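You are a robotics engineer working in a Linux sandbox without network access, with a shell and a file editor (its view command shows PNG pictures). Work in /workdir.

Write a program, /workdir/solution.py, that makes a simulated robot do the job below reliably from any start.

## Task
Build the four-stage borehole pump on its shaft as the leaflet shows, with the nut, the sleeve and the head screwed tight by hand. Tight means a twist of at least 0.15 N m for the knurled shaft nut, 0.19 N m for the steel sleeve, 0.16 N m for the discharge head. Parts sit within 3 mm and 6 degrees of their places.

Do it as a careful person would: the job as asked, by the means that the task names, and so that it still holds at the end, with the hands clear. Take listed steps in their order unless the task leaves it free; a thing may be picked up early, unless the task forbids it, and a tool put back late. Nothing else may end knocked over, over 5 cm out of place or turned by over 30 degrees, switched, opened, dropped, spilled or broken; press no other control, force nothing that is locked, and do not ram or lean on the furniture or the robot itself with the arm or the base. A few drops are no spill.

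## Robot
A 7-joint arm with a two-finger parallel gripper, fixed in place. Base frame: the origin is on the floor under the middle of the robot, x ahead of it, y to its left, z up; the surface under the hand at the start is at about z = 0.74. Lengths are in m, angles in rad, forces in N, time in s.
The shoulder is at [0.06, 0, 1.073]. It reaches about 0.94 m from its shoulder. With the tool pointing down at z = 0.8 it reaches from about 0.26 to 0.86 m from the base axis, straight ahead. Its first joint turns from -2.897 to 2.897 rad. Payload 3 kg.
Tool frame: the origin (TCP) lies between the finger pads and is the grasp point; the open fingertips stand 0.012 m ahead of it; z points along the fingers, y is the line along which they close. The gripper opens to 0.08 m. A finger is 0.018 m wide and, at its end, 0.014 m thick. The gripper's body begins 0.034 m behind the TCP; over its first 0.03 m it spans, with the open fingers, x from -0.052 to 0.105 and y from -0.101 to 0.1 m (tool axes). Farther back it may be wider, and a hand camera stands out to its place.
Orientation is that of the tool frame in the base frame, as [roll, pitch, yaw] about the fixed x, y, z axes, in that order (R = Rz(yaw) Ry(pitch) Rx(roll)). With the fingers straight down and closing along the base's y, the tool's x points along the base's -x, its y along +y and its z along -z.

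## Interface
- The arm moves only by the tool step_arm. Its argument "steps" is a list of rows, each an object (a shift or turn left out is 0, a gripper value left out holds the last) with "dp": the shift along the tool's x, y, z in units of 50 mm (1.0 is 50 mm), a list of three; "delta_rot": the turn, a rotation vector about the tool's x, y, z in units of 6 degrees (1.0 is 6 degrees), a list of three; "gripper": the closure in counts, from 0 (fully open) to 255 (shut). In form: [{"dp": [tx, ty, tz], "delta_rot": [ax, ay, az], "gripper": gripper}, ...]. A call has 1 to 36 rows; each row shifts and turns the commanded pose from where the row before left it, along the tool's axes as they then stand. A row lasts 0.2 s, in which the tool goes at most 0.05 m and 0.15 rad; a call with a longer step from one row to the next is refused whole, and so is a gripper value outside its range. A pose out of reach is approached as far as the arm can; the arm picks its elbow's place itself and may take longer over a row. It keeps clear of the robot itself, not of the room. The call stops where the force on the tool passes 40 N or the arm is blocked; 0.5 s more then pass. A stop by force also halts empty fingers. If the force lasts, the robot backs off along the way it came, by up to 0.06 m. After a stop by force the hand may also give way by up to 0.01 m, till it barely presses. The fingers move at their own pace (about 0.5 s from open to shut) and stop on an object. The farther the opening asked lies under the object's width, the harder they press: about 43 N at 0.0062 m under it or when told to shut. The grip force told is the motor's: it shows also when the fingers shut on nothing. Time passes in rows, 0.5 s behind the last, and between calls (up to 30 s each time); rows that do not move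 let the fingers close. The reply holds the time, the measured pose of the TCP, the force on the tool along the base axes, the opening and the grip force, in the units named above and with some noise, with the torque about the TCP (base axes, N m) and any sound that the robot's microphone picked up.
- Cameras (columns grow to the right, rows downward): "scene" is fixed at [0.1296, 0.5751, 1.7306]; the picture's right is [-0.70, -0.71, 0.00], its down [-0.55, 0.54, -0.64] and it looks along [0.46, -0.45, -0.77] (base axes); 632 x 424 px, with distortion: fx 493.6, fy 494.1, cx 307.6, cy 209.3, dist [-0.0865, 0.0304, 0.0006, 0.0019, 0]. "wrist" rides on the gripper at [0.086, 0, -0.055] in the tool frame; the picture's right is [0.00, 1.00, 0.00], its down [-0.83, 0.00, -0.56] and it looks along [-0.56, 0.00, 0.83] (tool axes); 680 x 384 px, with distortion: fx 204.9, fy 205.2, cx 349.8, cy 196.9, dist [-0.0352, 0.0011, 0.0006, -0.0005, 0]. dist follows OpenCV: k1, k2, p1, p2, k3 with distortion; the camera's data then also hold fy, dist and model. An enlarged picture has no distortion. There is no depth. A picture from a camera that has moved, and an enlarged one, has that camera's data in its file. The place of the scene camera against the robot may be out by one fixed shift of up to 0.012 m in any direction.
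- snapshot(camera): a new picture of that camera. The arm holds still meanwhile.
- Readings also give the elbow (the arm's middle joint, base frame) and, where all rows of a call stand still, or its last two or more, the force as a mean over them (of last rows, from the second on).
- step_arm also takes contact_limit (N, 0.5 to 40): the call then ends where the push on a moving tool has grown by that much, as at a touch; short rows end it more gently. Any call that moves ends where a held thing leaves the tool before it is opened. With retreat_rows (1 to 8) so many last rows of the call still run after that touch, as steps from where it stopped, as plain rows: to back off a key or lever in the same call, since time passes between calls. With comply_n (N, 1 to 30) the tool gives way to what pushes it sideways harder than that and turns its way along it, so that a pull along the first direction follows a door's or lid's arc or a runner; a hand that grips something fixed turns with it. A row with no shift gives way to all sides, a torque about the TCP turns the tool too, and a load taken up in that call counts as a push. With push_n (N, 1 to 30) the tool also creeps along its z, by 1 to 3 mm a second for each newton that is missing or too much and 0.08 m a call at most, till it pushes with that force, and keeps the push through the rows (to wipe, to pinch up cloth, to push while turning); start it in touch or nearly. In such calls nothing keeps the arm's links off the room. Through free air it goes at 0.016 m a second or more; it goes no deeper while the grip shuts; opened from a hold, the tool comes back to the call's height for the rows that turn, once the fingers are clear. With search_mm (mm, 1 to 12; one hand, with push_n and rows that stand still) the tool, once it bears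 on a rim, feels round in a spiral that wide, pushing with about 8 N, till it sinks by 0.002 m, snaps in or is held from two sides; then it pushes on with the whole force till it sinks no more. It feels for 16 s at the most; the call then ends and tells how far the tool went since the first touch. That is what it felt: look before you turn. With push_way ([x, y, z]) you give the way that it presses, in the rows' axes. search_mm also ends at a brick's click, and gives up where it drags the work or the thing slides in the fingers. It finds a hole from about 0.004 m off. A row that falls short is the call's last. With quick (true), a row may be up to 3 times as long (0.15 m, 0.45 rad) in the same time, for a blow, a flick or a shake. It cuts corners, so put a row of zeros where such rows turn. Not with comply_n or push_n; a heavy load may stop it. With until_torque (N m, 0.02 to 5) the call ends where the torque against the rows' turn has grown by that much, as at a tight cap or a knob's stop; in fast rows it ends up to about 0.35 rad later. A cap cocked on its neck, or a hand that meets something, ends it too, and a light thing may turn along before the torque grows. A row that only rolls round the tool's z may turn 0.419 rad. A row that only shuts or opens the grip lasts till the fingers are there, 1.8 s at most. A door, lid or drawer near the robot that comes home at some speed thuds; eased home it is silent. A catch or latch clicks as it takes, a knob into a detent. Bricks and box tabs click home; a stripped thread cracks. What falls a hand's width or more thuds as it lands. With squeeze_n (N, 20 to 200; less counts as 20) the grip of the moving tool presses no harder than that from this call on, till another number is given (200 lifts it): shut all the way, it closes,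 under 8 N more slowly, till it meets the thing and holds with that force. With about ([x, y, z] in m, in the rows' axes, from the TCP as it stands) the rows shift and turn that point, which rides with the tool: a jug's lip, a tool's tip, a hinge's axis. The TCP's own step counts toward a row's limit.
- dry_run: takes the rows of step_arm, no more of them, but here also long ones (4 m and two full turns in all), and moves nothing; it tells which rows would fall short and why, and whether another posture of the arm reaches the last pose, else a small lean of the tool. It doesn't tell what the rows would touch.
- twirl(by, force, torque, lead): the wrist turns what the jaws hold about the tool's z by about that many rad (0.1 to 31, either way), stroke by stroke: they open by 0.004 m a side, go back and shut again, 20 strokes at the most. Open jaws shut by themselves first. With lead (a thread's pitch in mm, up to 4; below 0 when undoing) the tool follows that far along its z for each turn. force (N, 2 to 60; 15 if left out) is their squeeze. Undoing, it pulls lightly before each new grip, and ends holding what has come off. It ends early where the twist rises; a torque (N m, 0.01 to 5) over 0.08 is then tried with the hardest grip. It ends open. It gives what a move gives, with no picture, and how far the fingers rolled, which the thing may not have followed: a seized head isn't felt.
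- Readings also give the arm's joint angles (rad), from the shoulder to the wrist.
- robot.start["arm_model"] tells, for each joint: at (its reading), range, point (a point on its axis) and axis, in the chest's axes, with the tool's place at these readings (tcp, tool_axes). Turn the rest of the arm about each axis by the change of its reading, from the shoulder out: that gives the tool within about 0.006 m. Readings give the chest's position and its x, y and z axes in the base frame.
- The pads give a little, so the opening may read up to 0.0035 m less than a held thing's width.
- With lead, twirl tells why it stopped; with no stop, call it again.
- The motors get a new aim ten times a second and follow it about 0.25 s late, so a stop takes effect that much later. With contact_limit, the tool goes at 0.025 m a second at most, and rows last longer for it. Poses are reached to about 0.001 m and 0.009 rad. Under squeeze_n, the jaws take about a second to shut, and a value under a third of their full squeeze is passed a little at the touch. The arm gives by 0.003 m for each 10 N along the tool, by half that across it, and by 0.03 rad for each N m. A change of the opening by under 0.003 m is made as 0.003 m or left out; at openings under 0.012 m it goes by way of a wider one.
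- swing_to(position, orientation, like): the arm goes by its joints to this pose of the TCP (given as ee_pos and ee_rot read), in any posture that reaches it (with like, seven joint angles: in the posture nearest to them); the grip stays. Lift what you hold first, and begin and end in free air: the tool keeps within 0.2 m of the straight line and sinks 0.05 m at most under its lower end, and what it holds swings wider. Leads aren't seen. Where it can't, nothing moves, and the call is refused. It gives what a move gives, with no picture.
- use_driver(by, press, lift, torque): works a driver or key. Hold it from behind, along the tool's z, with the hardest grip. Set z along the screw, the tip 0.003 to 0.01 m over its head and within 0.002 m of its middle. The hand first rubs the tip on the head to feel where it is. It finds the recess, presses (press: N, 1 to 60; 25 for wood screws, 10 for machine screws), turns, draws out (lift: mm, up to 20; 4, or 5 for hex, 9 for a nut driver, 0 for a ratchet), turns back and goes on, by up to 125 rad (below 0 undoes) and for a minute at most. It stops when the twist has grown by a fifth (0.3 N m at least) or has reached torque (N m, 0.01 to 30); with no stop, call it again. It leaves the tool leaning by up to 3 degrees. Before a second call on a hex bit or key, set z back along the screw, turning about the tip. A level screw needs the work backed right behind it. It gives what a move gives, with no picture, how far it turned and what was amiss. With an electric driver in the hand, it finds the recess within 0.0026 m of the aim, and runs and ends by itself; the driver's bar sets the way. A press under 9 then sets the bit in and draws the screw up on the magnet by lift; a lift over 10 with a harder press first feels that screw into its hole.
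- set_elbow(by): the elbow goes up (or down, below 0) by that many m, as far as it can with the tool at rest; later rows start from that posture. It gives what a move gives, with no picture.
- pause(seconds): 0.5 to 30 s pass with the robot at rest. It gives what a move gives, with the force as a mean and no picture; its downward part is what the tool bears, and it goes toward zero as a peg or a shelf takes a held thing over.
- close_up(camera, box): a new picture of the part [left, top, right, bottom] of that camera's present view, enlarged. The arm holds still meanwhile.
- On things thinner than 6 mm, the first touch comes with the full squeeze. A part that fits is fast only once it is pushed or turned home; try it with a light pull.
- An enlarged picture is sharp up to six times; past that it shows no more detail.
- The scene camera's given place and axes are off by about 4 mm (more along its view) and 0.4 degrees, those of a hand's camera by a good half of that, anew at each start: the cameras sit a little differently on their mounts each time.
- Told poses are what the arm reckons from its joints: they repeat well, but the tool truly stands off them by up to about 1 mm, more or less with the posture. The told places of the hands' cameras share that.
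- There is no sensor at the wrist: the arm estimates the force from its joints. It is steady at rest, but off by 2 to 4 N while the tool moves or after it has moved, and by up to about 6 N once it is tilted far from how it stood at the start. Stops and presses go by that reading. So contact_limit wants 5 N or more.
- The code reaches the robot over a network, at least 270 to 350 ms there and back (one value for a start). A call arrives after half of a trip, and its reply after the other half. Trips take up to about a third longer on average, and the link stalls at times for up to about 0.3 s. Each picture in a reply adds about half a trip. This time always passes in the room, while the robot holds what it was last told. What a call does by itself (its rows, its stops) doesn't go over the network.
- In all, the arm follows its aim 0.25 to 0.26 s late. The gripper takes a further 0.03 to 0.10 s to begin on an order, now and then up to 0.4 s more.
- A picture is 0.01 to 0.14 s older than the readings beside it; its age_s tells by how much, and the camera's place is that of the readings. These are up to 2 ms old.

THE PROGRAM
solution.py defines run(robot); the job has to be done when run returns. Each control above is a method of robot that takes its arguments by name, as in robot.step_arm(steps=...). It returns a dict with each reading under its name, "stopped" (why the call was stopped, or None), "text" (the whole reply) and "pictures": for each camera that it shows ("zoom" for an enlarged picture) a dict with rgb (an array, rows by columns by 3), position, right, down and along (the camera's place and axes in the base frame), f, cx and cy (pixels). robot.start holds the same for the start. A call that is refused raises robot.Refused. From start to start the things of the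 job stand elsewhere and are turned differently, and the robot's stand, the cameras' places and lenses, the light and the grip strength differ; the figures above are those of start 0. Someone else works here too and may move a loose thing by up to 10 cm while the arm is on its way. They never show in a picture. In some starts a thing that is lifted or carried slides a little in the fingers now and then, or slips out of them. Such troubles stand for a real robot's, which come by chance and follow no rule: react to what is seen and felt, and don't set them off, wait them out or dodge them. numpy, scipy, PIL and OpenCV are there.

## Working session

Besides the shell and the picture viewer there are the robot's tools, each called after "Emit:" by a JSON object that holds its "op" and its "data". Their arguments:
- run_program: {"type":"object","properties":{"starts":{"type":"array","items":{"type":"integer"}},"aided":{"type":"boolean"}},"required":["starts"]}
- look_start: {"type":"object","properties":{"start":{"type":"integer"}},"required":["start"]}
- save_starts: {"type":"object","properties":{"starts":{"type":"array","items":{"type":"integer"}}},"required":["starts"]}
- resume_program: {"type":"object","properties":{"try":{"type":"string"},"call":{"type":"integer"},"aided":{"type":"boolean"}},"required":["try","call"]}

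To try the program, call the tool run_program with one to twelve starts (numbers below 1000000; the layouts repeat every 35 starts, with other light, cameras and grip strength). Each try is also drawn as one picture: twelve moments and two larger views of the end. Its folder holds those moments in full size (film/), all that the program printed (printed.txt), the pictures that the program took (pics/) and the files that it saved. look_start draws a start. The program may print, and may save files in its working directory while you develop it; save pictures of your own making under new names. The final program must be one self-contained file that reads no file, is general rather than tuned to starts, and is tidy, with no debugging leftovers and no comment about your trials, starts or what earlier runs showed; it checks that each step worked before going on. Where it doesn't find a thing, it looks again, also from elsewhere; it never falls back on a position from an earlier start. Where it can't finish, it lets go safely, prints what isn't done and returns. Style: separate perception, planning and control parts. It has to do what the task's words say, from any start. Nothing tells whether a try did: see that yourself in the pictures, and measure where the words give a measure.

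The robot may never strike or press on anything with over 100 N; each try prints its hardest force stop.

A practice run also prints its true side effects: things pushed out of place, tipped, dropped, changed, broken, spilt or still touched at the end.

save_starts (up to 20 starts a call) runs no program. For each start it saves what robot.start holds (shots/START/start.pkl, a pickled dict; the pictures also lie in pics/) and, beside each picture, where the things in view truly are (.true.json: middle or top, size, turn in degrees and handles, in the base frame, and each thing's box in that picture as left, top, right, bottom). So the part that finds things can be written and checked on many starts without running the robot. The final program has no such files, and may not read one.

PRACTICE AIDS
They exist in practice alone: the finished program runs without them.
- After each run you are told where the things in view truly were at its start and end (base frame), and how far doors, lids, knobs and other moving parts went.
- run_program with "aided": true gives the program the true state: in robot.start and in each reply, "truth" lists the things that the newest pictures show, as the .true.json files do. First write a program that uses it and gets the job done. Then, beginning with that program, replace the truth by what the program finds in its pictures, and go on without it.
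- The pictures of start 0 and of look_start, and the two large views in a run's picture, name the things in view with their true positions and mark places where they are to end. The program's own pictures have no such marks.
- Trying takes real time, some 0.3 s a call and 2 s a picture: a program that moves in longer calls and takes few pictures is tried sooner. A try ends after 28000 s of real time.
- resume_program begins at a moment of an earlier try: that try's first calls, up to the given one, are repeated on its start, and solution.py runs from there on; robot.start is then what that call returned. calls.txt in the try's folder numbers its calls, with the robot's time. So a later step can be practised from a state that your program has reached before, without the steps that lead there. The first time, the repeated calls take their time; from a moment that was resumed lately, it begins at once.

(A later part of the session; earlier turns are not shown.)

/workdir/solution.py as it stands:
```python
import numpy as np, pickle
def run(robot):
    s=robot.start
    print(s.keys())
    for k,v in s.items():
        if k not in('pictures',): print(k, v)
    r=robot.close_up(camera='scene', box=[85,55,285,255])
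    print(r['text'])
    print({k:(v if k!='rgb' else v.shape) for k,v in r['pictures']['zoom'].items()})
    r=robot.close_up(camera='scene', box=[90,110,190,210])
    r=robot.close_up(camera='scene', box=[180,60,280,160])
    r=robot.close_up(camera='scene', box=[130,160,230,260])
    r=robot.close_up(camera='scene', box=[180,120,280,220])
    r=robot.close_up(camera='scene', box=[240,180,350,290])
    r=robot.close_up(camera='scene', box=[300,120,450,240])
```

View /tmp/sc0.png

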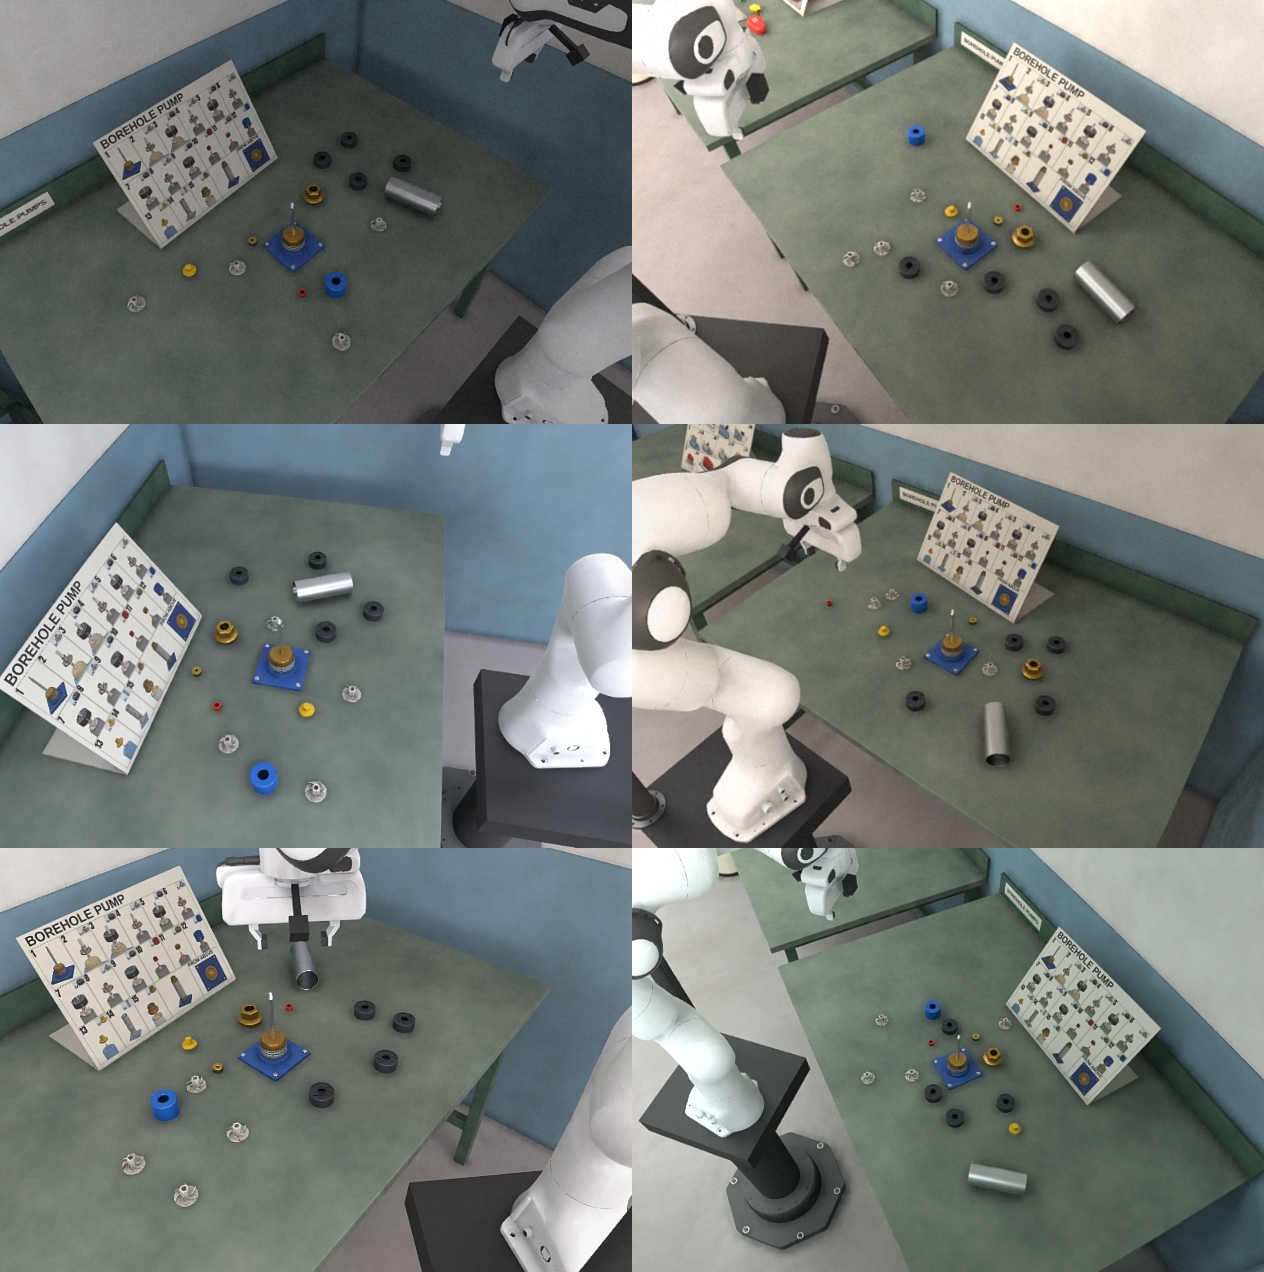

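View /tmp/sc1.png

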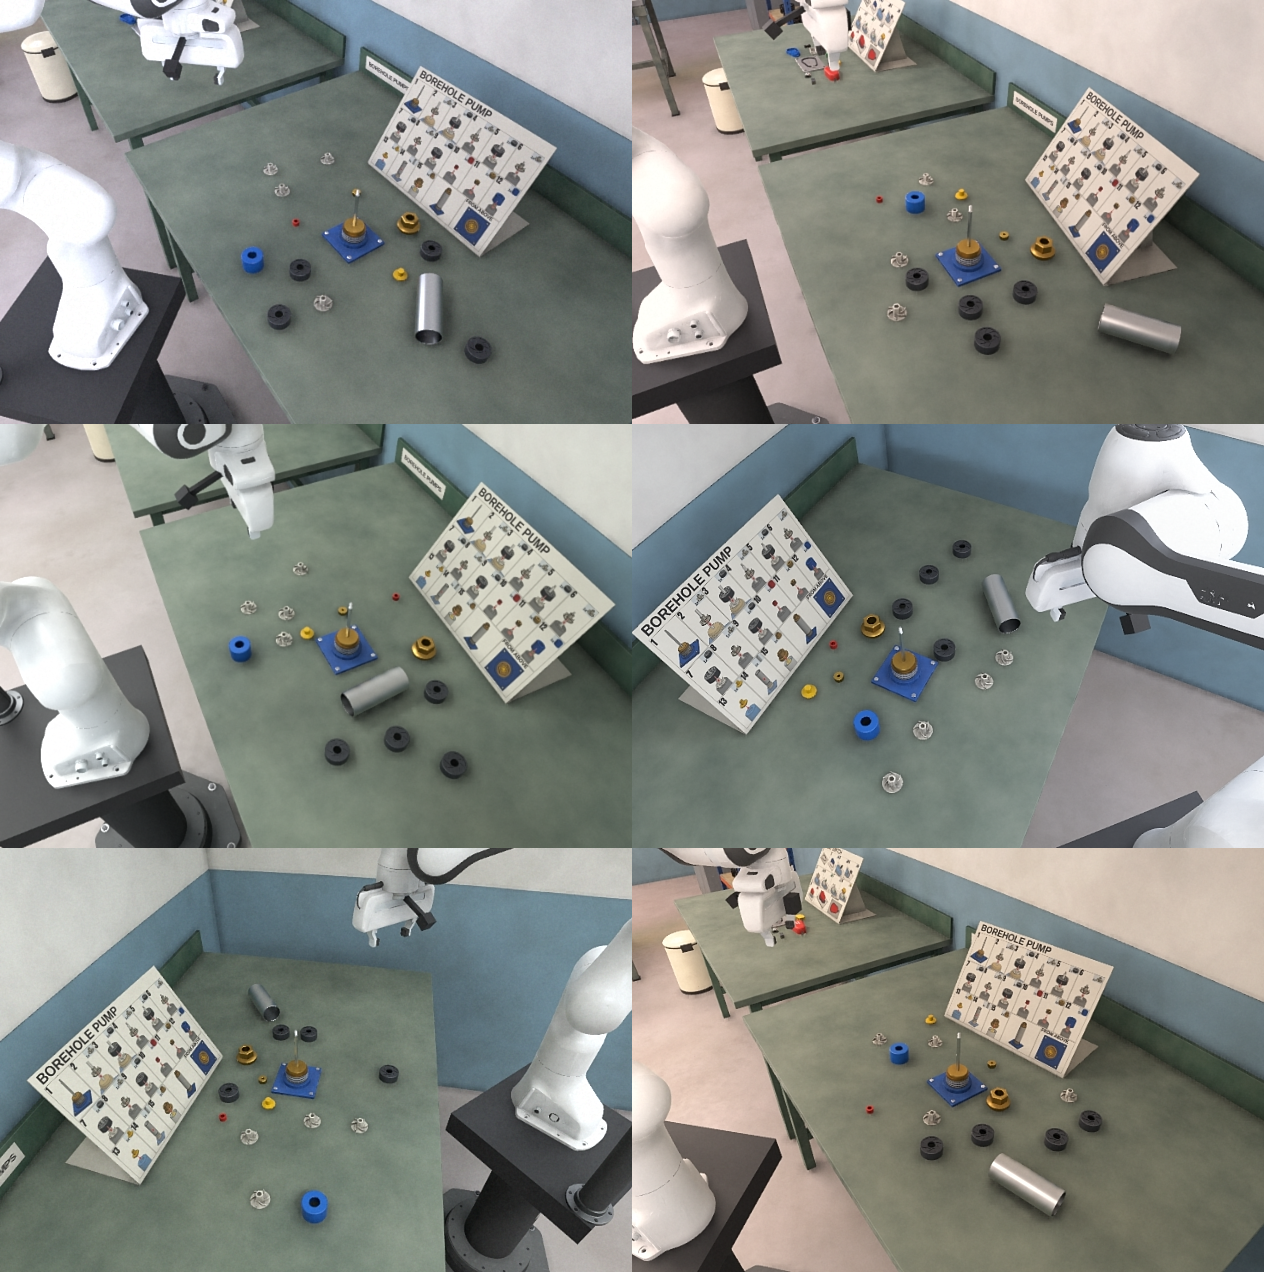

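View /tmp/sc2.png

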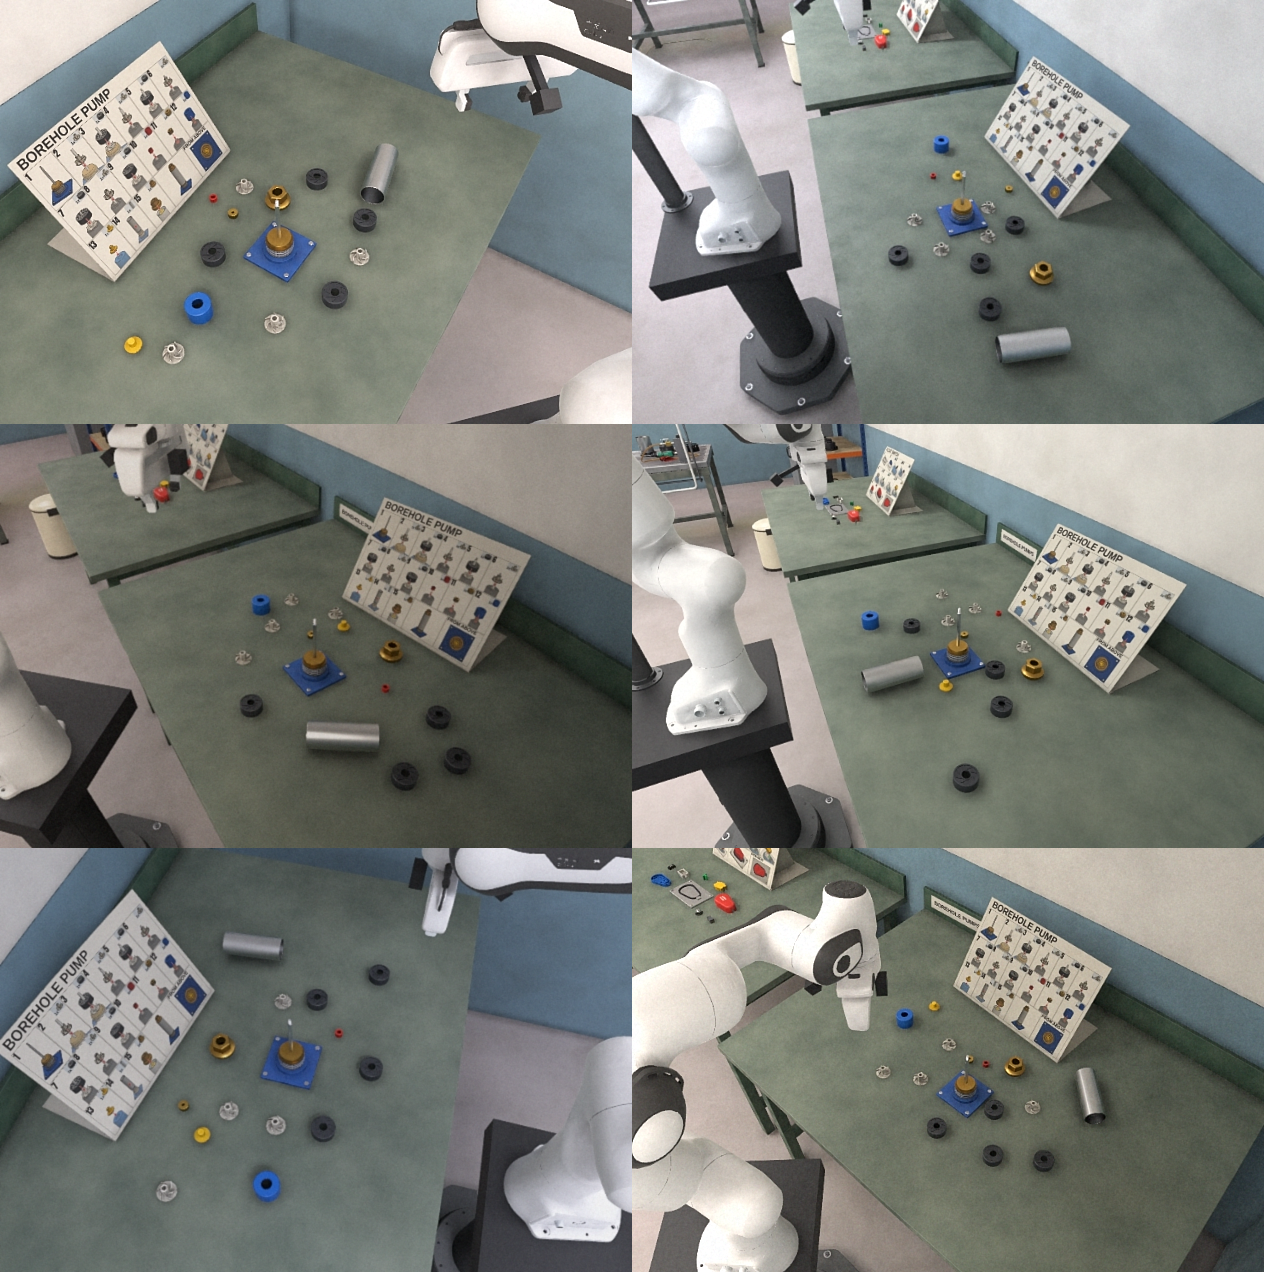

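```bash
cd /workdir; cat > /tmp/m.py <<'E'
import pickle, json, numpy as np, cv2
for s in range(20):
    t=json.load(open(f'shots/{s}/pics/000_scene.true.json'))['things']
    P=np.array([x['centre'] for x in t])
    r=np.hypot(P[:,0]-.06,P[:,1])
    D=np.linalg.norm(P[:,None,:2]-P[None,:,:2],axis=2)+np.eye(len(P))
    i,j=np.unravel_index(D.argmin(),D.shape)
    print(s,'r',r.min().round(3),t[r.argmin()]['name'],r.max().round(3),t[r.argmax()]['name'],'ang',np.degrees(np.arctan2(P[:,1],P[:,0]-.06)).min().round(),np.degrees(np.arctan2(P[:,1],P[:,0]-.06)).max().round(),'minD',D.min().round(3),t[i]['name'],t[j]['name'],set(x['foot_top_z'][0] for x in t), set(tuple(x['size']) for x in t).__len__())
sz={}
for s in range(20):
    for x in json.load(open(f'shots/{s}/pics/000_scene.true.json'))['things']:
        sz.setdefault(x['name'],set()).add(tuple(x['size']))
print(sz)
E
python3 /tmp/m.py; python3 -c "
import pickle
d=pickle.load(open('/workdir/shots/3/start.pkl','rb')); print(d['arm_model']); print(d['pictures']['wrist'].keys()); print({k:v for k,v in d['pictures']['wrist'].items() if k!='rgb'})"; pip list 2>/dev/null
```

```text
0 r 0.396 stage impeller 0.865 stage impeller ang -28.0 33.0 minD 0.077 shaft bush valve seat {0.74} 8
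1 r 0.417 stage impeller 0.844 valve seat ang 21.0 73.0 minD 0.069 shaft bush knurled shaft nut {0.74} 8
2 r 0.382 stage impeller 0.784 diffuser bowl ang -38.0 28.0 minD 0.09 stage impeller shaft bush {0.74} 8
3 r 0.377 diffuser bowl 0.802 diffuser bowl ang -42.0 33.0 minD 0.066 stage impeller stage impeller {0.74} 8
4 r 0.439 diffuser bowl 0.821 steel sleeve ang 14.0 79.0 minD 0.059 stage impeller knurled shaft nut {0.74} 8
5 r 0.373 stage impeller 0.828 stage impeller ang 2.0 57.0 minD 0.08 diffuser bowl check valve {0.74} 8
6 r 0.331 valve seat 0.787 diffuser bowl ang -87.0 -25.0 minD 0.093 diffuser bowl discharge head {0.74} 8
7 r 0.381 stage impeller 0.85 steel sleeve ang -33.0 25.0 minD 0.079 diffuser bowl stage impeller {0.74} 8
8 r 0.328 valve seat 0.744 shaft bush ang -30.0 30.0 minD 0.057 stage impeller check valve {0.74} 8
9 r 0.496 stage impeller 0.869 diffuser bowl ang 4.0 53.0 minD 0.071 check valve knurled shaft nut {0.74} 8
10 r 0.382 diffuser bowl 0.827 steel sleeve ang 27.0 83.0 minD 0.076 diffuser bowl shaft bush {0.74} 8
11 r 0.442 shaft bush 0.886 stage impeller ang 15.0 70.0 minD 0.095 diffuser bowl stage impeller {0.74} 8
12 r 0.469 diffuser bowl 0.83 shaft bush ang 9.0 61.0 minD 0.065 shaft bush knurled shaft nut {0.74} 8
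13 r 0.416 diffuser bowl 0.777 steel sleeve ang -45.0 16.0 minD 0.073 shaft bush check valve {0.74} 8
14 r 0.453 diffuser bowl 0.848 diffuser bowl ang 9.0 61.0 minD 0.063 stage impeller check valve {0.74} 8
15 r 0.378 steel sleeve 0.766 shaft bush ang -47.0 22.0 minD 0.076 stage impeller shaft bush {0.74} 8
16 r 0.413 diffuser bowl 0.844 steel sleeve ang -47.0 15.0 minD 0.075 stage impeller check valve {0.74} 8
17 r 0.485 diffuser bowl 0.873 steel sleeve ang 15.0 64.0 minD 0.048 shaft bush knurled shaft nut {0.74} 8
18 r 0.431 steel sleeve 0.798 check valve ang 4.0 52.0 minD 0.07 stage impeller shaft bush {0.74} 8
19 r 0.402 valve seat 0.767 stage impeller ang -28.0 25.0 minD 0.051 shaft bush knurled shaft nut {0.74} 8
{'stage impeller': {(0.039, 0.04, 0.022)}, 'diffuser bowl': {(0.05, 0.05, 0.022)}, 'shaft bush': {(0.017, 0.017, 0.012)}, 'valve seat': {(0.05, 0.05, 0.037)}, 'check valve': {(0.032, 0.032, 0.024)}, 'knurled shaft nut': {(0.022, 0.022, 0.012)}, 'steel sleeve': {(0.056, 0.056, 0.141)}, 'discharge head': {(0.056, 0.056, 0.038)}}
{'at': [0.27175, -0.64158, 0.01414, 2.5871, 0.0089, 1.19677, 0.2789], 'range': [[-2.86234, 2.86234], [-1.72788, 1.72788], [-2.86234, 2.86234], [0.10472, 3.03687], [-2.86234, 2.86234], [-0.57596, 3.12414], [-3.64774, 2.07694]], 'point': [[0.06, 0.0, 0.0], [0.06, 0.0, 0.0], [-0.1222, -0.0508, 0.2532], [-0.0588, -0.0319, 0.3025], [0.3135, 0.0758, 0.2388], [0.3135, 0.0758, 0.2388], [0.398, 0.1001, 0.1317]], 'axis': [[0.0, 0.0, 1.0], [-0.2684, 0.9633, 0.0], [-0.5765, -0.1606, 0.8012], [-0.2793, 0.9602, -0.0085], [0.8944, 0.257, -0.366], [-0.2762, 0.9611, -0.0002], [-0.0006, -0.0004, -1.0]], 'slides': [False, False, False, False, False, False, False], 'tcp': [0.3979, 0.1001, 0.0317], 'tool_axes': [[-1.0, -0.001, 0.0006], [-0.001, 1.0, -0.0004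], [-0.0006, -0.0004, -1.0]]}
dict_keys(['position', 'right', 'down', 'along', 'f', 'cx', 'cy', 'fy', 'dist', 'model', 'age_s', 'rgb'])
{'position': array([0.3119, 0.0991, 1.1604]), 'right': array([ 6.e-04,  1.e+00, -8.e-04]), 'down': array([ 0.8279, -0.    ,  0.561 ]), 'along': array([ 0.561 , -0.0011, -0.8279]), 'f': 204.9, 'cx': 349.8, 'cy': 196.9, 'fy': 205.2, 'dist': array([-0.0352,  0.0011,  0.0006, -0.0005,  0.    ]), 'model': 'radial', 'age_s': 0.025}
```

Emit:
{"op": "look_start", "data": {"start": 3}}

```text
time_s: 0.0
ee_pos: [0.3978, 0.1, 1.1047]
ee_rot: [-3.141, 0.0, -3.14]
force: [0.0, 0.0, 0.0]
torque: [0.0, 0.0, 0.0]
opening: 0.0799
finger_force: 0.1
joint angles: [0.272, -0.642, 0.014, 2.587, 0.009, 1.197, 0.279]
elbow: [-0.0589, -0.0319, 1.3761]
chest position: [-0.0001, -0.0001, 1.0732]
chest axes: [[1.0, 0.0, 0.0], [0.0, 1.0, 0.0], [0.0, 0.0, 1.0]]
pictures: runs/003_start3/pics/000_scene.png, runs/003_start3/pics/000_wrist.png
```

```bash
mkdir -p /workdir/dev; cd /workdir; cat > dev/x0.py <<'E'
import numpy as np, cv2, pickle, math, time
from scipy.spatial.transform import Rotation as Rot
def pose(r):
    return np.array(r['ee_pos']), Rot.from_euler('xyz', r['ee_rot']).as_matrix()
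def down(yaw=0., tilt=0.):
    return Rot.from_euler('z',yaw).as_matrix()@Rot.from_euler('y',-tilt).as_matrix()@np.diag([-1.,1,-1])
class A:
    def __init__(s,robot):
        s.r=robot; s.last=robot.start; s.log=[]
    def rows(s,p,R,step=.04,ang=.12,frm=None):
        p0,R0=frm or pose(s.last)
        w=Rot.from_matrix(R0.T@R).as_rotvec(); d=np.array(p)-p0
        n=max(1,int(np.ceil(max(np.linalg.norm(d)/step,np.linalg.norm(w)/ang))))
        out=[]
        for i in range(n):
            Ri=R0@Rot.from_rotvec(w*i/n).as_matrix()
            out.append(dict(dp=(Ri.T@d/n/.05).tolist(),delta_rot=(w/n/np.radians(6)).tolist()))
        return out
    def step(s,rows,**k):
        for i in range(0,len(rows),36):
            s.last=s.r.step_arm(steps=rows[i:i+36],**k)
        return s.last
    def go(s,p,R,step=.04,ang=.12,**k):
        s.step(s.rows(p,R,step,ang),**k)
        q,Q=pose(s.last)
        print('go',np.round(p,4),'err mm',np.round((q-p)*1e3,1),'rot',np.round(Rot.from_matrix(Q@R.T).as_rotvec(),3),'F',s.last['force'],'t',s.last['time_s'],s.last['stopped'],list(s.last.get('pictures',{})))
        return s.last
    def wristcam(s):
        p,R=pose(s.last)
        return dict(position=p+R@[.086,0,-.055],right=R@[0,1,0],down=R@[-.8275,0,-.5614],along=R@[-.5614,0,.8275])
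    def zoom(s,X,half):
        c=s.wristcam(); d=np.array(X)-c['position']
        x,y,z=d@c['right'],d@c['down'],d@c['along']
        r2=(x*x+y*y)/z/z; k=1-.0352*r2+.0011*r2*r2
        u,v=349.8+204.9*x/z*k,196.9+205.2*y/z*k
        h=max(32,half/z*205); w=h*680/384
        box=[int(max(0,u-w)),int(max(0,v-h)),int(min(680,u+w)),int(min(384,v+h))]
        r=s.r.close_up(camera='wrist',box=box)
        print('zoom',box,r['text'][:100].replace('\n','|'))
        return r
E
cat dev/x0.py > solution.py; cat >> solution.py <<'E'
def run(robot):
    a=A(robot)
    T=robot.start['truth']
    get=lambda n,i=0:np.array([t['centre'] for t in T if t['name']==n][i])
    r=a.go([.62,.1,1.05],down())
    print(r['text']); print(r.keys())
    r=robot.snapshot(camera='wrist'); print(r.keys())
    r=a.go([.70,.1,1.0],down(0,.3))
    robot.snapshot(camera='wrist')
    for box in ([170,170,400,300],[300,170,530,300],[170,240,400,370],[300,240,530,370]):
        robot.close_up(camera='wrist',box=box)
    a.go([.6,.1,1.05],down())
    for n,i in [('stage impeller',0),('shaft bush',0),('valve seat',0),('stage impeller',2),('diffuser bowl',0),('discharge head',0),('knurled shaft nut',0),('check valve',0)]:
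        c=get(n,i); yaw=np.arctan2(c[1],c[0]-.06)
        u=np.array([np.cos(yaw),np.sin(yaw),0])
        p,R=pose(a.last)
        a.go([p[0],p[1],1.0],R)
        a.go([c[0],c[1],1.0]-u*.03,down(yaw))
        a.go(c+[0,0,.05 if n not in('knurled shaft nut','shaft bush') else .08]-u*.0,down(yaw))
        print(n); a.zoom(c,.035)
    robot.snapshot(camera='wrist')
E
```

```text
(no output)
```

Emit:
{"op": "run_program", "data": {"starts": [0], "aided": true}}

```text
start 0: the program ran to its end; ended at 67 s after 42 calls; force stops 0; side effects: none; picture: runs/004_start0/film.png
truly, at the start (base frame, m): stage impeller middle [0.402, 0.199, 0.751], turned 1.0 degrees; diffuser bowl middle [0.645, -0.311, 0.751], turned 102.0 degrees; stage impeller middle [0.703, 0.239, 0.751], turned -90.0 degrees; diffuser bowl middle [0.811, -0.159, 0.751], turned -10.0 degrees; stage impeller middle [0.553, -0.101, 0.751], turned -120.0 degrees; diffuser bowl middle [0.815, -0.275, 0.751], turned 4.0 degrees; stage impeller middle [0.788, 0.467, 0.751], turned 145.0 degrees; diffuser bowl middle [0.685, -0.169, 0.751], turned 63.0 degrees; shaft bush middle [0.543, 0.178, 0.746], turned 46.0 degrees; valve seat middle [0.501, 0.114, 0.758], turned 88.0 degrees; check valve middle [0.774, 0.327, 0.752], turned 113.0 degrees; knurled shaft nut middle [0.735, 0.165, 0.746], turned -165.0 degrees; steel sleeve middle [0.54, -0.221, 0.768], turned 14.0 degrees; discharge head middle [0.733, -0.046, 0.759], turned 142.0 degrees
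truly, at the end (base frame, m): stage impeller middle [0.402, 0.199, 0.751], turned 1.0 degrees; diffuser bowl middle [0.645, -0.311, 0.751], turned 102.0 degrees; stage impeller middle [0.703, 0.239, 0.751], turned -90.0 degrees; diffuser bowl middle [0.811, -0.159, 0.751], turned -10.0 degrees; diffuser bowl middle [0.815, -0.275, 0.751], turned 4.0 degrees; stage impeller middle [0.788, 0.467, 0.751], turned 145.0 degrees; shaft bush middle [0.543, 0.178, 0.746], turned 46.0 degrees; valve seat middle [0.501, 0.114, 0.758], turned 88.0 degrees; check valve middle [0.774, 0.327, 0.752], turned 113.0 degrees; knurled shaft nut middle [0.735, 0.165, 0.746], turned -165.0 degrees; leaflet middle [0.99, 0.138, 0.873], turned -85.0 degrees
 err mm [-0.4 -1.2 -0.7] rot [ 0.002 -0.005  0.002] F [-1.3, 1.4, -0.1] t 26.2 None []
go [0.472  0.1065 1.    ] err mm [0.5 0.  0. ] rot [0.001 0.004 0.006] F [-0.3, 1.3, 0.3] t 27.9 None []
go [0.501 0.114 0.808] err mm [ 0.5 -0.1  0.4] rot [-0.001 -0.002 -0.001] F [-1.0, 0.8, 0.6] t 29.7 None []
valve seat
zoom [256, 161, 444, 267] 3.58 times; it has an f, cx and cy of its own
go [0.5015 0.1139 1.    ] err mm [-0.3 -0.7 -0.1] rot [ 0.    -0.002 -0.002] F [-0.5, -1.2, 0.1] t 32.2 None []
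go [ 0.5236 -0.095   1.    ] err mm [ 0.4 -0.  -0.6] rot [ 0.    -0.     0.001] F [-1.6, 1.4, -1.3] t 34.4 None []
go [ 0.553 -0.101  0.801] err mm [-0.4  1.5 -0.3] rot [0.002 0.002 0.001] F [-0.6, 1.0, -1.3] t 36.6 None []
stage impeller
zoom [253, 163, 441, 269] 3.58 times; it has an f, cx and cy of its own
go [ 0.5526 -0.0995  1.    ] err mm [-0.4 -0.3  1.1] rot [-0.002 -0.002  0.   ] F [-1.4, -0.7, -1.3] t 39.0 None []
go [ 0.6185 -0.2969  1.    ] err mm [ 0.5 -0.1 -0.6] rot [ 0.003 -0.002 -0.002] F [0.0, 0.5, -0.9] t 41.1 None []
go [ 0.645 -0.311  0.801] err mm [-0.3 -0.2 -0.3] rot [-0.001 -0.002  0.   ] F [-1.6, -0.9, -0.6] t 43.2 None []
diffuser bowl
zoom [256, 162, 444, 268] 3.58 times; it has an f, cx and cy of its own
go [ 0.6447 -0.3112  1.    ] err mm [ 0.1 -0.1 -0.4] rot [-0.001  0.001 -0.   ] F [0.1, -0.3, 0.2] t 45.7 None []
go [ 0.7031 -0.044   1.    ] err mm [ 0.  -0.8  1.3] rot [-0.001 -0.002 -0.003] F [0.8, 0.1, -1.6] t 48.7 None []
go [ 0.733 -0.046  0.809] err mm [-0.9  1.5 -0.4] rot [-0.     0.004  0.006] F [0.0, 0.1, -0.8] t 51.4 None []
discharge head
zoom [253, 164, 441, 270] 3.58 times; it has an f, cx and cy of its own
go [ 0.7321 -0.0445  1.    ] err mm [-0.3  0.2  0.6] rot [ 0.002 -0.     0.002] F [0.7, 0.3, -1.4] t 53.8 None []
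go [0.7059 0.1579 1.    ] err mm [ 0.  -0.3 -0.4] rot [-0.002 -0.    -0.002] F [-0.8, 0.3, -1.8] t 55.8 None []
go [0.735 0.165 0.826] err mm [ 0.4 -0.3 -0.2] rot [-0.001 -0.    -0.004] F [-0.2, -0.7, -1.8] t 57.9 None []
knurled shaft nut
zoom [270, 145, 429, 235] 4.25 times; it has an f, cx and cy of its own
go [0.7354 0.1647 1.    ] err mm [-0.8  0.3 -0.1] rot [0.    0.    0.002] F [0.4, -1.2, -1.8] t 60.4 None []
go [0.7467 0.3145 1.    ] err mm [ 0.8 -0.8 -0.1] rot [-0.002  0.003  0.002] F [-1.2, 0.1, -0.1] t 62.8 None []
go [0.774 0.327 0.802] err mm [ 0.4  1.6 -0.2] rot [-0.    -0.     0.001] F [0.2, 0.2, -1.8] t 65.6 None []
check valve
zoom [253, 161, 442, 267] 3.56 times; it has an f, cx and cy of its own
```

```bash
cd /workdir; head -40 runs/004_start0/printed.txt | cut -c1-300; ls runs/004_start0/pics | grep png; cat > dev/mont.py <<'E'
import sys,cv2,numpy as np
out=sys.argv[1]; cols=int(sys.argv[2]); sc=float(sys.argv[3]); fs=sys.argv[4:]
ims=[cv2.imread(f) for f in fs]
ims=[cv2.resize(i,None,fx=sc,fy=sc,interpolation=cv2.INTER_AREA if sc<1 else cv2.INTER_CUBIC) for i in ims]
h=max(i.shape[0] for i in ims); w=max(i.shape[1] for i in ims)
rows=-(-len(ims)//cols); M=np.zeros((rows*h,cols*w,3),np.uint8)
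for k,(i,f) in enumerate(zip(ims,fs)):
    y,x=k//cols*h,k%cols*w; M[y:y+i.shape[0],x:x+i.shape[1]]=i
    cv2.putText(M,f.split('/')[-1][:-4],(x+3,y+12),0,.4,(0,255,255),1)
cv2.imwrite(out,M)
E
cd runs/004_start0/pics; python3 ../../../dev/mont.py /tmp/a.png 2 1 $(ls *.png | sed -n 3,8p); python3 ../../../dev/mont.py /tmp/b.png 2 1 $(ls *.png | sed -n 9,16p)
```

```text
go [0.62 0.1  1.05] err mm [ 0.1 -0.9 -0.6] rot [ 0.001  0.002 -0.   ] F [-1.6, -0.4, -2.1] t 3.9 None []
time_s: 3.9
ee_pos: [0.6201, 0.0991, 1.0494]
ee_rot: [3.141, -0.002, -3.142]
force: [-1.6, -0.4, -2.1]
torque: [-0.2, -0.19, 0.03]
opening: 0.0799
finger_force: 0.0
joint angles: [0.202, 0.084, -0.028, 2.021, 0.003, 1.038, 0.173]
elbow: [0.1671, 0.0201, 1.3811]
joints allow a turn about the tool's z of: [1.92, -3.84]
chest position: [0.0, -0.0003, 1.0731]
chest axes: [[1.0, 0.0, 0.0], [0.0, 1.0, 0.0], [0.0, 0.0, 1.0]]
dict_keys(['stopped', 'text', 'time_s', 'ee_pos', 'ee_rot', 'force', 'torque', 'opening', 'finger_force', 'joint angles', 'elbow', "joints allow a turn about the tool's z of", 'chest position', 'chest axes', 'truth', 'pictures'])
dict_keys(['stopped', 'text', 'taken', 'truth', 'pictures'])
go [0.7 0.1 1. ] err mm [-0.9  0.9  0.9] rot [-0.003  0.001 -0.004] F [0.0, 0.2, 0.1] t 5.9 None []
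go [0.6  0.1  1.05] err mm [ 1.  -0.6 -1.2] rot [-0.    -0.009  0.009] F [-1.0, 1.8, 0.7] t 10.8 None []
go [0.601  0.0994 1.    ] err mm [-0.2  0.5  0.5] rot [-0.     0.002  0.   ] F [-0.2, 1.4, 0.5] t 12.1 None []
go [0.3761 0.1839 1.    ] err mm [0.3 0.5 0.3] rot [ 0.004  0.005 -0.005] F [-0.4, -0.6, -0.9] t 14.3 None []
go [0.402 0.199 0.801] err mm [ 0.5 -0.6  0.9] rot [-0.003 -0.002  0.004] F [-0.2, -0.1, 1.0] t 16.4 None []
stage impeller
zoom [257, 161, 444, 267] 3.60 times; it has an f, cx and cy of its own
go [0.4025 0.1984 1.    ] err mm [-0.8 -0.2 -0.6] rot [ 0.002 -0.003 -0.   ] F [-0.1, -1.5, -0.6] t 18.9 None []
go [0.5149 0.1676 1.    ] err mm [-0.1  0.9  0.8] rot [ 0.004  0.007 -0.003] F [0.0, 0.2, -0.4] t 21.2 None []
go [0.543 0.178 0.826] err mm [ 0.3 -0.2 -0.6] rot [-0.004  0.002 -0.004] F [-0.3, 0.9, 0.4] t 23.0 None []
shaft bush
zoom [270, 146, 430, 236] 4.22 times; it has an f, cx and cy of its own
go [0.5433 0.1778 1.    ] err mm [-0.4 -1.2 -0.7] rot [ 0.002 -0.005  0.002] F [-1.3, 1.4, -0.1] t 26.2 None []
go [0.472  0.1065 1.    ] err mm [0.5 0.  0. ] rot [0.001 0.004 0.006] F [-0.3, 1.3, 0.3] t 27.9 None []
go [0.501 0.114 0.808] err mm [ 0.5 -0.1  0.4] rot [-0.001 -0.002 -0.001] F [-1.0, 0.8, 0.6] t 29.7 None []
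valve seat
zoom [256, 161, 444, 267] 3.58 times; it has an f, cx and cy of its own
go [0.5015 0.1139 1.    ] err mm [-0.3 -0.7 -0.1] rot [ 0.    -0.002 -0.002] F [-0.5, -1.2, 0.1] t 32.2 None []
go [ 0.5236 -0.095   1.    ] err mm [ 0.4 -0.  -0.6] rot [ 0.    -0.     0.001] F [-1.6, 1.4, -1.3] t 34.4 None []
go [ 0.553 -0.101  0.801] err mm [-0.4  1.5 -0.3] rot [0.002 0.002 0.001] F [-0.6, 1.0, -1.3] t 36.6 None []
stage impeller
zoom [253, 163, 441, 269] 3.58 times; it has an f, cx and cy of its own
go [ 0.5526 -0.0995  1.    ] err mm [-0.4 -0.3  1.1] rot [-0.002 -0.002  0.   ] F [-1.4, -0.7, -1.3] t 39.0 None []
go [ 0.6185 -0.2969  1.    ] err mm [ 0.5 -0.1 -0.6] rot [ 0.003 -0.002 -0.002] F [0.0, 0.5, -0.9] t 41.1 None []
go [ 0.645 -0.311  0.801] err mm [-0.3 -0.2 -0.3] rot [-0.001 -0.002  0.   ] F [-1.6, -0.9, -0.6] t 43.2 None []
000_scene.png
000_wrist.png
002_wrist.png
005_wrist.png
006_zoom.png
007_zoom.png
008_zoom.png
009_zoom.png
015_zoom.png
020_zoom.png
025_zoom.png
030_zoom.png
035_zoom.png
041_zoom.png
046_zoom.png
051_zoom.png
052_wrist.png
```

View /tmp/a.png

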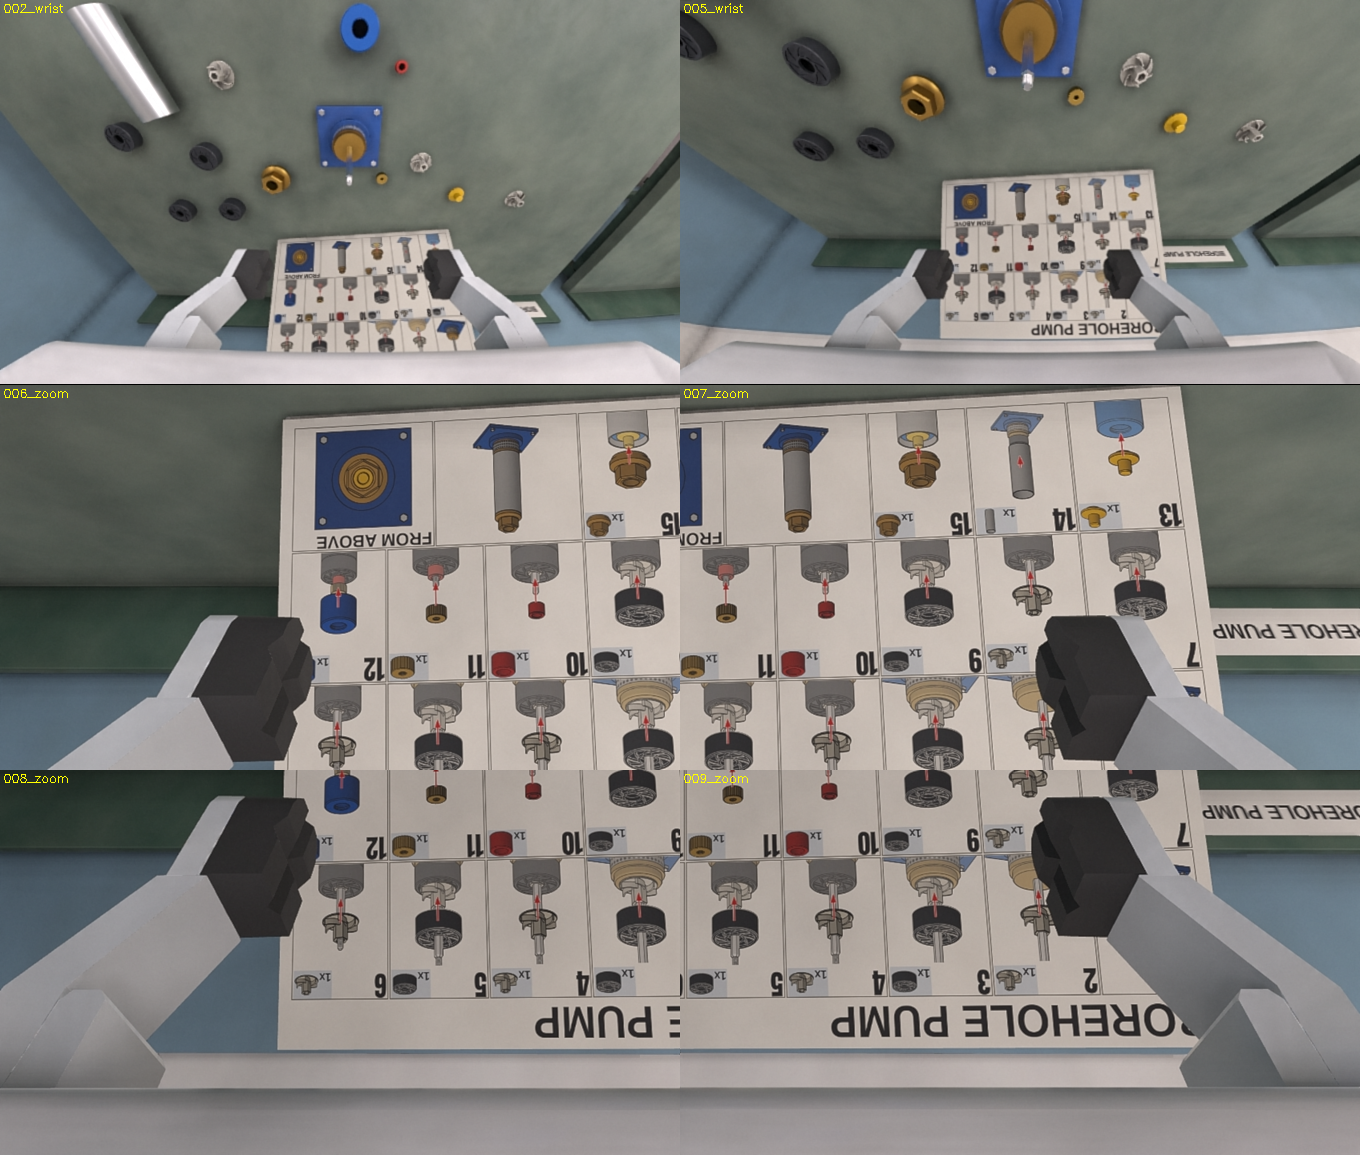

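View /tmp/b.png

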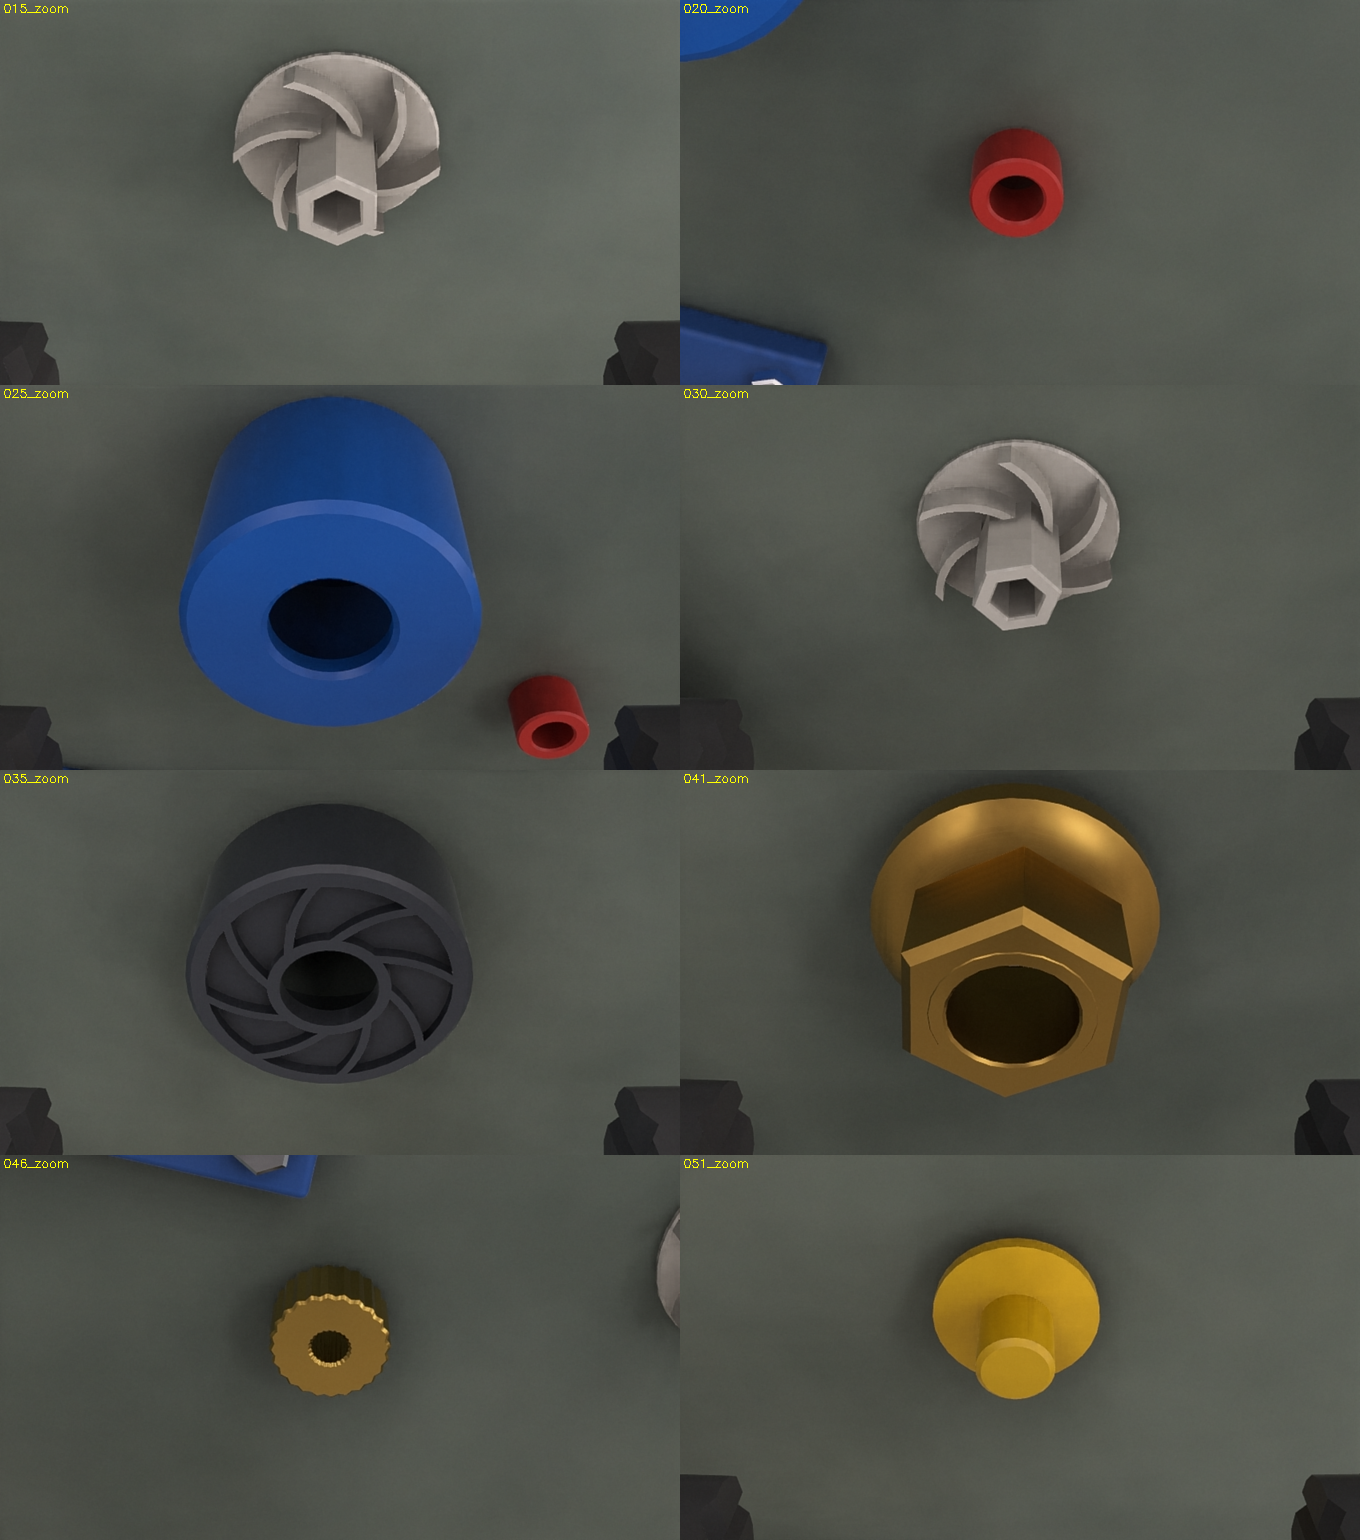

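```bash
cd /workdir; cat > dev/cam.py <<'E'
import json,numpy as np,cv2
def load(f):
    f=f.replace('.png','').replace('.json','')
    d=json.load(open(f+'.json')); d['rgb']=cv2.imread(f+'.png')[...,::-1].copy()
    for k in('position','right','down','along'): d[k]=np.array(d[k])
    return d
def axes(c): return np.array([c['right'],c['down'],c['along']])
def proj(c,X):
    d=(np.asarray(X)-c['position'])@axes(c).T
    x,y=d[...,0]/d[...,2],d[...,1]/d[...,2]
    if 'dist' in c:
        k1,k2,p1,p2,k3=c['dist']; r2=x*x+y*y; k=1+k1*r2+k2*r2*r2+k3*r2**3
        x,y=x*k+2*p1*x*y+p2*(r2+2*x*x),y*k+p1*(r2+2*y*y)+2*p2*x*y
    return np.stack([c['cx']+c['f']*x,c['cy']+c.get('fy',c['f'])*y],-1)
def ray(c,uv):
    uv=np.asarray(uv,float)
    if 'dist' in c:
        K=np.array([[c['f'],0,c['cx']],[0,c['fy'],c['cy']],[0,0,1]])
        xy=cv2.undistortPointsIter(uv.reshape(-1,1,2),K,np.array(c['dist'],float),None,None,(3,50,1e-9)).reshape(uv.shape)
    else: xy=(uv-[c['cx'],c['cy']])/c['f']
    d=np.concatenate([xy,np.ones(xy.shape[:-1]+(1,))],-1)@axes(c)
    return d/np.linalg.norm(d,axis=-1,keepdims=True)
def onz(c,uv,z):
    d=ray(c,uv); return c['position']+d*((z-c['position'][2])/d[...,2])[...,None]
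def tri(obs):
    A=0;b=0
    for c,uv in obs:
        d=ray(c,uv); M=np.eye(3)-np.outer(d,d); A=A+M; b=b+M@c['position']
    return np.linalg.solve(A,b)
E
python3 - <<'E'
import sys; sys.path.insert(0,'/workdir/dev')
from cam import *
a=load('/workdir/runs/004_start0/pics/002_wrist'); b=load('/workdir/runs/004_start0/pics/005_wrist'); s=load('/workdir/runs/002_start0/pics/006_zoom')
print(tri([(a,(349,182)),(b,(348,85)),(s,(305,87))]))
print(onz(s,[(190,250),(308,350),(432,251),(318,155)],.746))
print(open('/workdir/runs/004_start0/pics/015_zoom.json').read())
E
ls runs/004_start0/pics | head -20
```

```text
[0.6609284  0.09963636 0.88958344]
[[0.70906692 0.16470266 0.746     ]
 [0.60151512 0.16228438 0.746     ]
 [0.60029658 0.05457842 0.746     ]
 [0.70806342 0.0528764  0.746     ]]
{"position": [0.3276, 0.1558, 0.8571], "right": [-0.5063, 0.8624, -0.0029], "down": [0.7106, 0.4192, 0.5651], "along": [0.4886, 0.2839, -0.8251], "f": 736.9, "cx": 337.1, "cy": 130.4, "age_s": 0.02}
000_scene.json
000_scene.png
000_wrist.json
000_wrist.png
002_wrist.json
002_wrist.png
005_wrist.json
005_wrist.png
006_zoom.json
006_zoom.png
007_zoom.json
007_zoom.png
008_zoom.json
008_zoom.png
009_zoom.json
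009_zoom.png
015_zoom.json
015_zoom.png
020_zoom.json
020_zoom.png
```

```bash
cd /workdir; cat dev/x0.py > solution.py; cat >> solution.py <<'E'
def run(robot):
    a=A(robot)
    S=np.array([.658,.104,.885])
    a.go([.62,.1,1.05],down())
    for yaw in (-1.57,0,1.57,3.14):
        a.go(S+[0,0,.035],down(yaw))
        a.zoom(S-[0,0,.012],.015)
        a.zoom(S-[0,0,.09],.075)
    a.go(S+[0,0,.05],down(0))
    a.go([.53,.104,.93],down(0))
    a.go([.55,.104,.86],down(0,.5))
    a.zoom(S-[0,0,.06],.075)
    a.zoom(S-[0,0,.02],.03)
    a.zoom(S-[0,0,.11],.03)
    a.go([.5,.1,1.0],down(0))
    # sleeve from both ends
    c=np.array([.54,-.221,.768]); yaw=np.radians(14); u=np.array([np.cos(yaw),np.sin(yaw),0])
    a.go(c-u*.07+[0,0,.2],down(yaw))
    a.go(c-u*.09+[0,0,.05],down(yaw))
    a.zoom(c-u*.07,.04)
    a.go(c+[0,0,.1],down(yaw))
    a.go(c+[0,0,.1],down(yaw+1.5))
    a.zoom(c,.06)
    a.go(c+u*.09+[0,0,.08],down(yaw+3.0))
    a.go(c+u*.09+[0,0,.05],down(yaw+3.0))
    a.zoom(c+u*.07,.04)
    a.go(c+[0,0,.2],down(yaw+1.5))
    a.go([.7,.1,1.0],down(0,.5))
    for g in (0,100,200,255):
        r=a.step([dict(gripper=g)]); print(g,r['opening'],r['finger_force'],r['time_s'])
        robot.close_up(camera='wrist',box=[220,220,480,367])
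E
```

```text
(no output)
```

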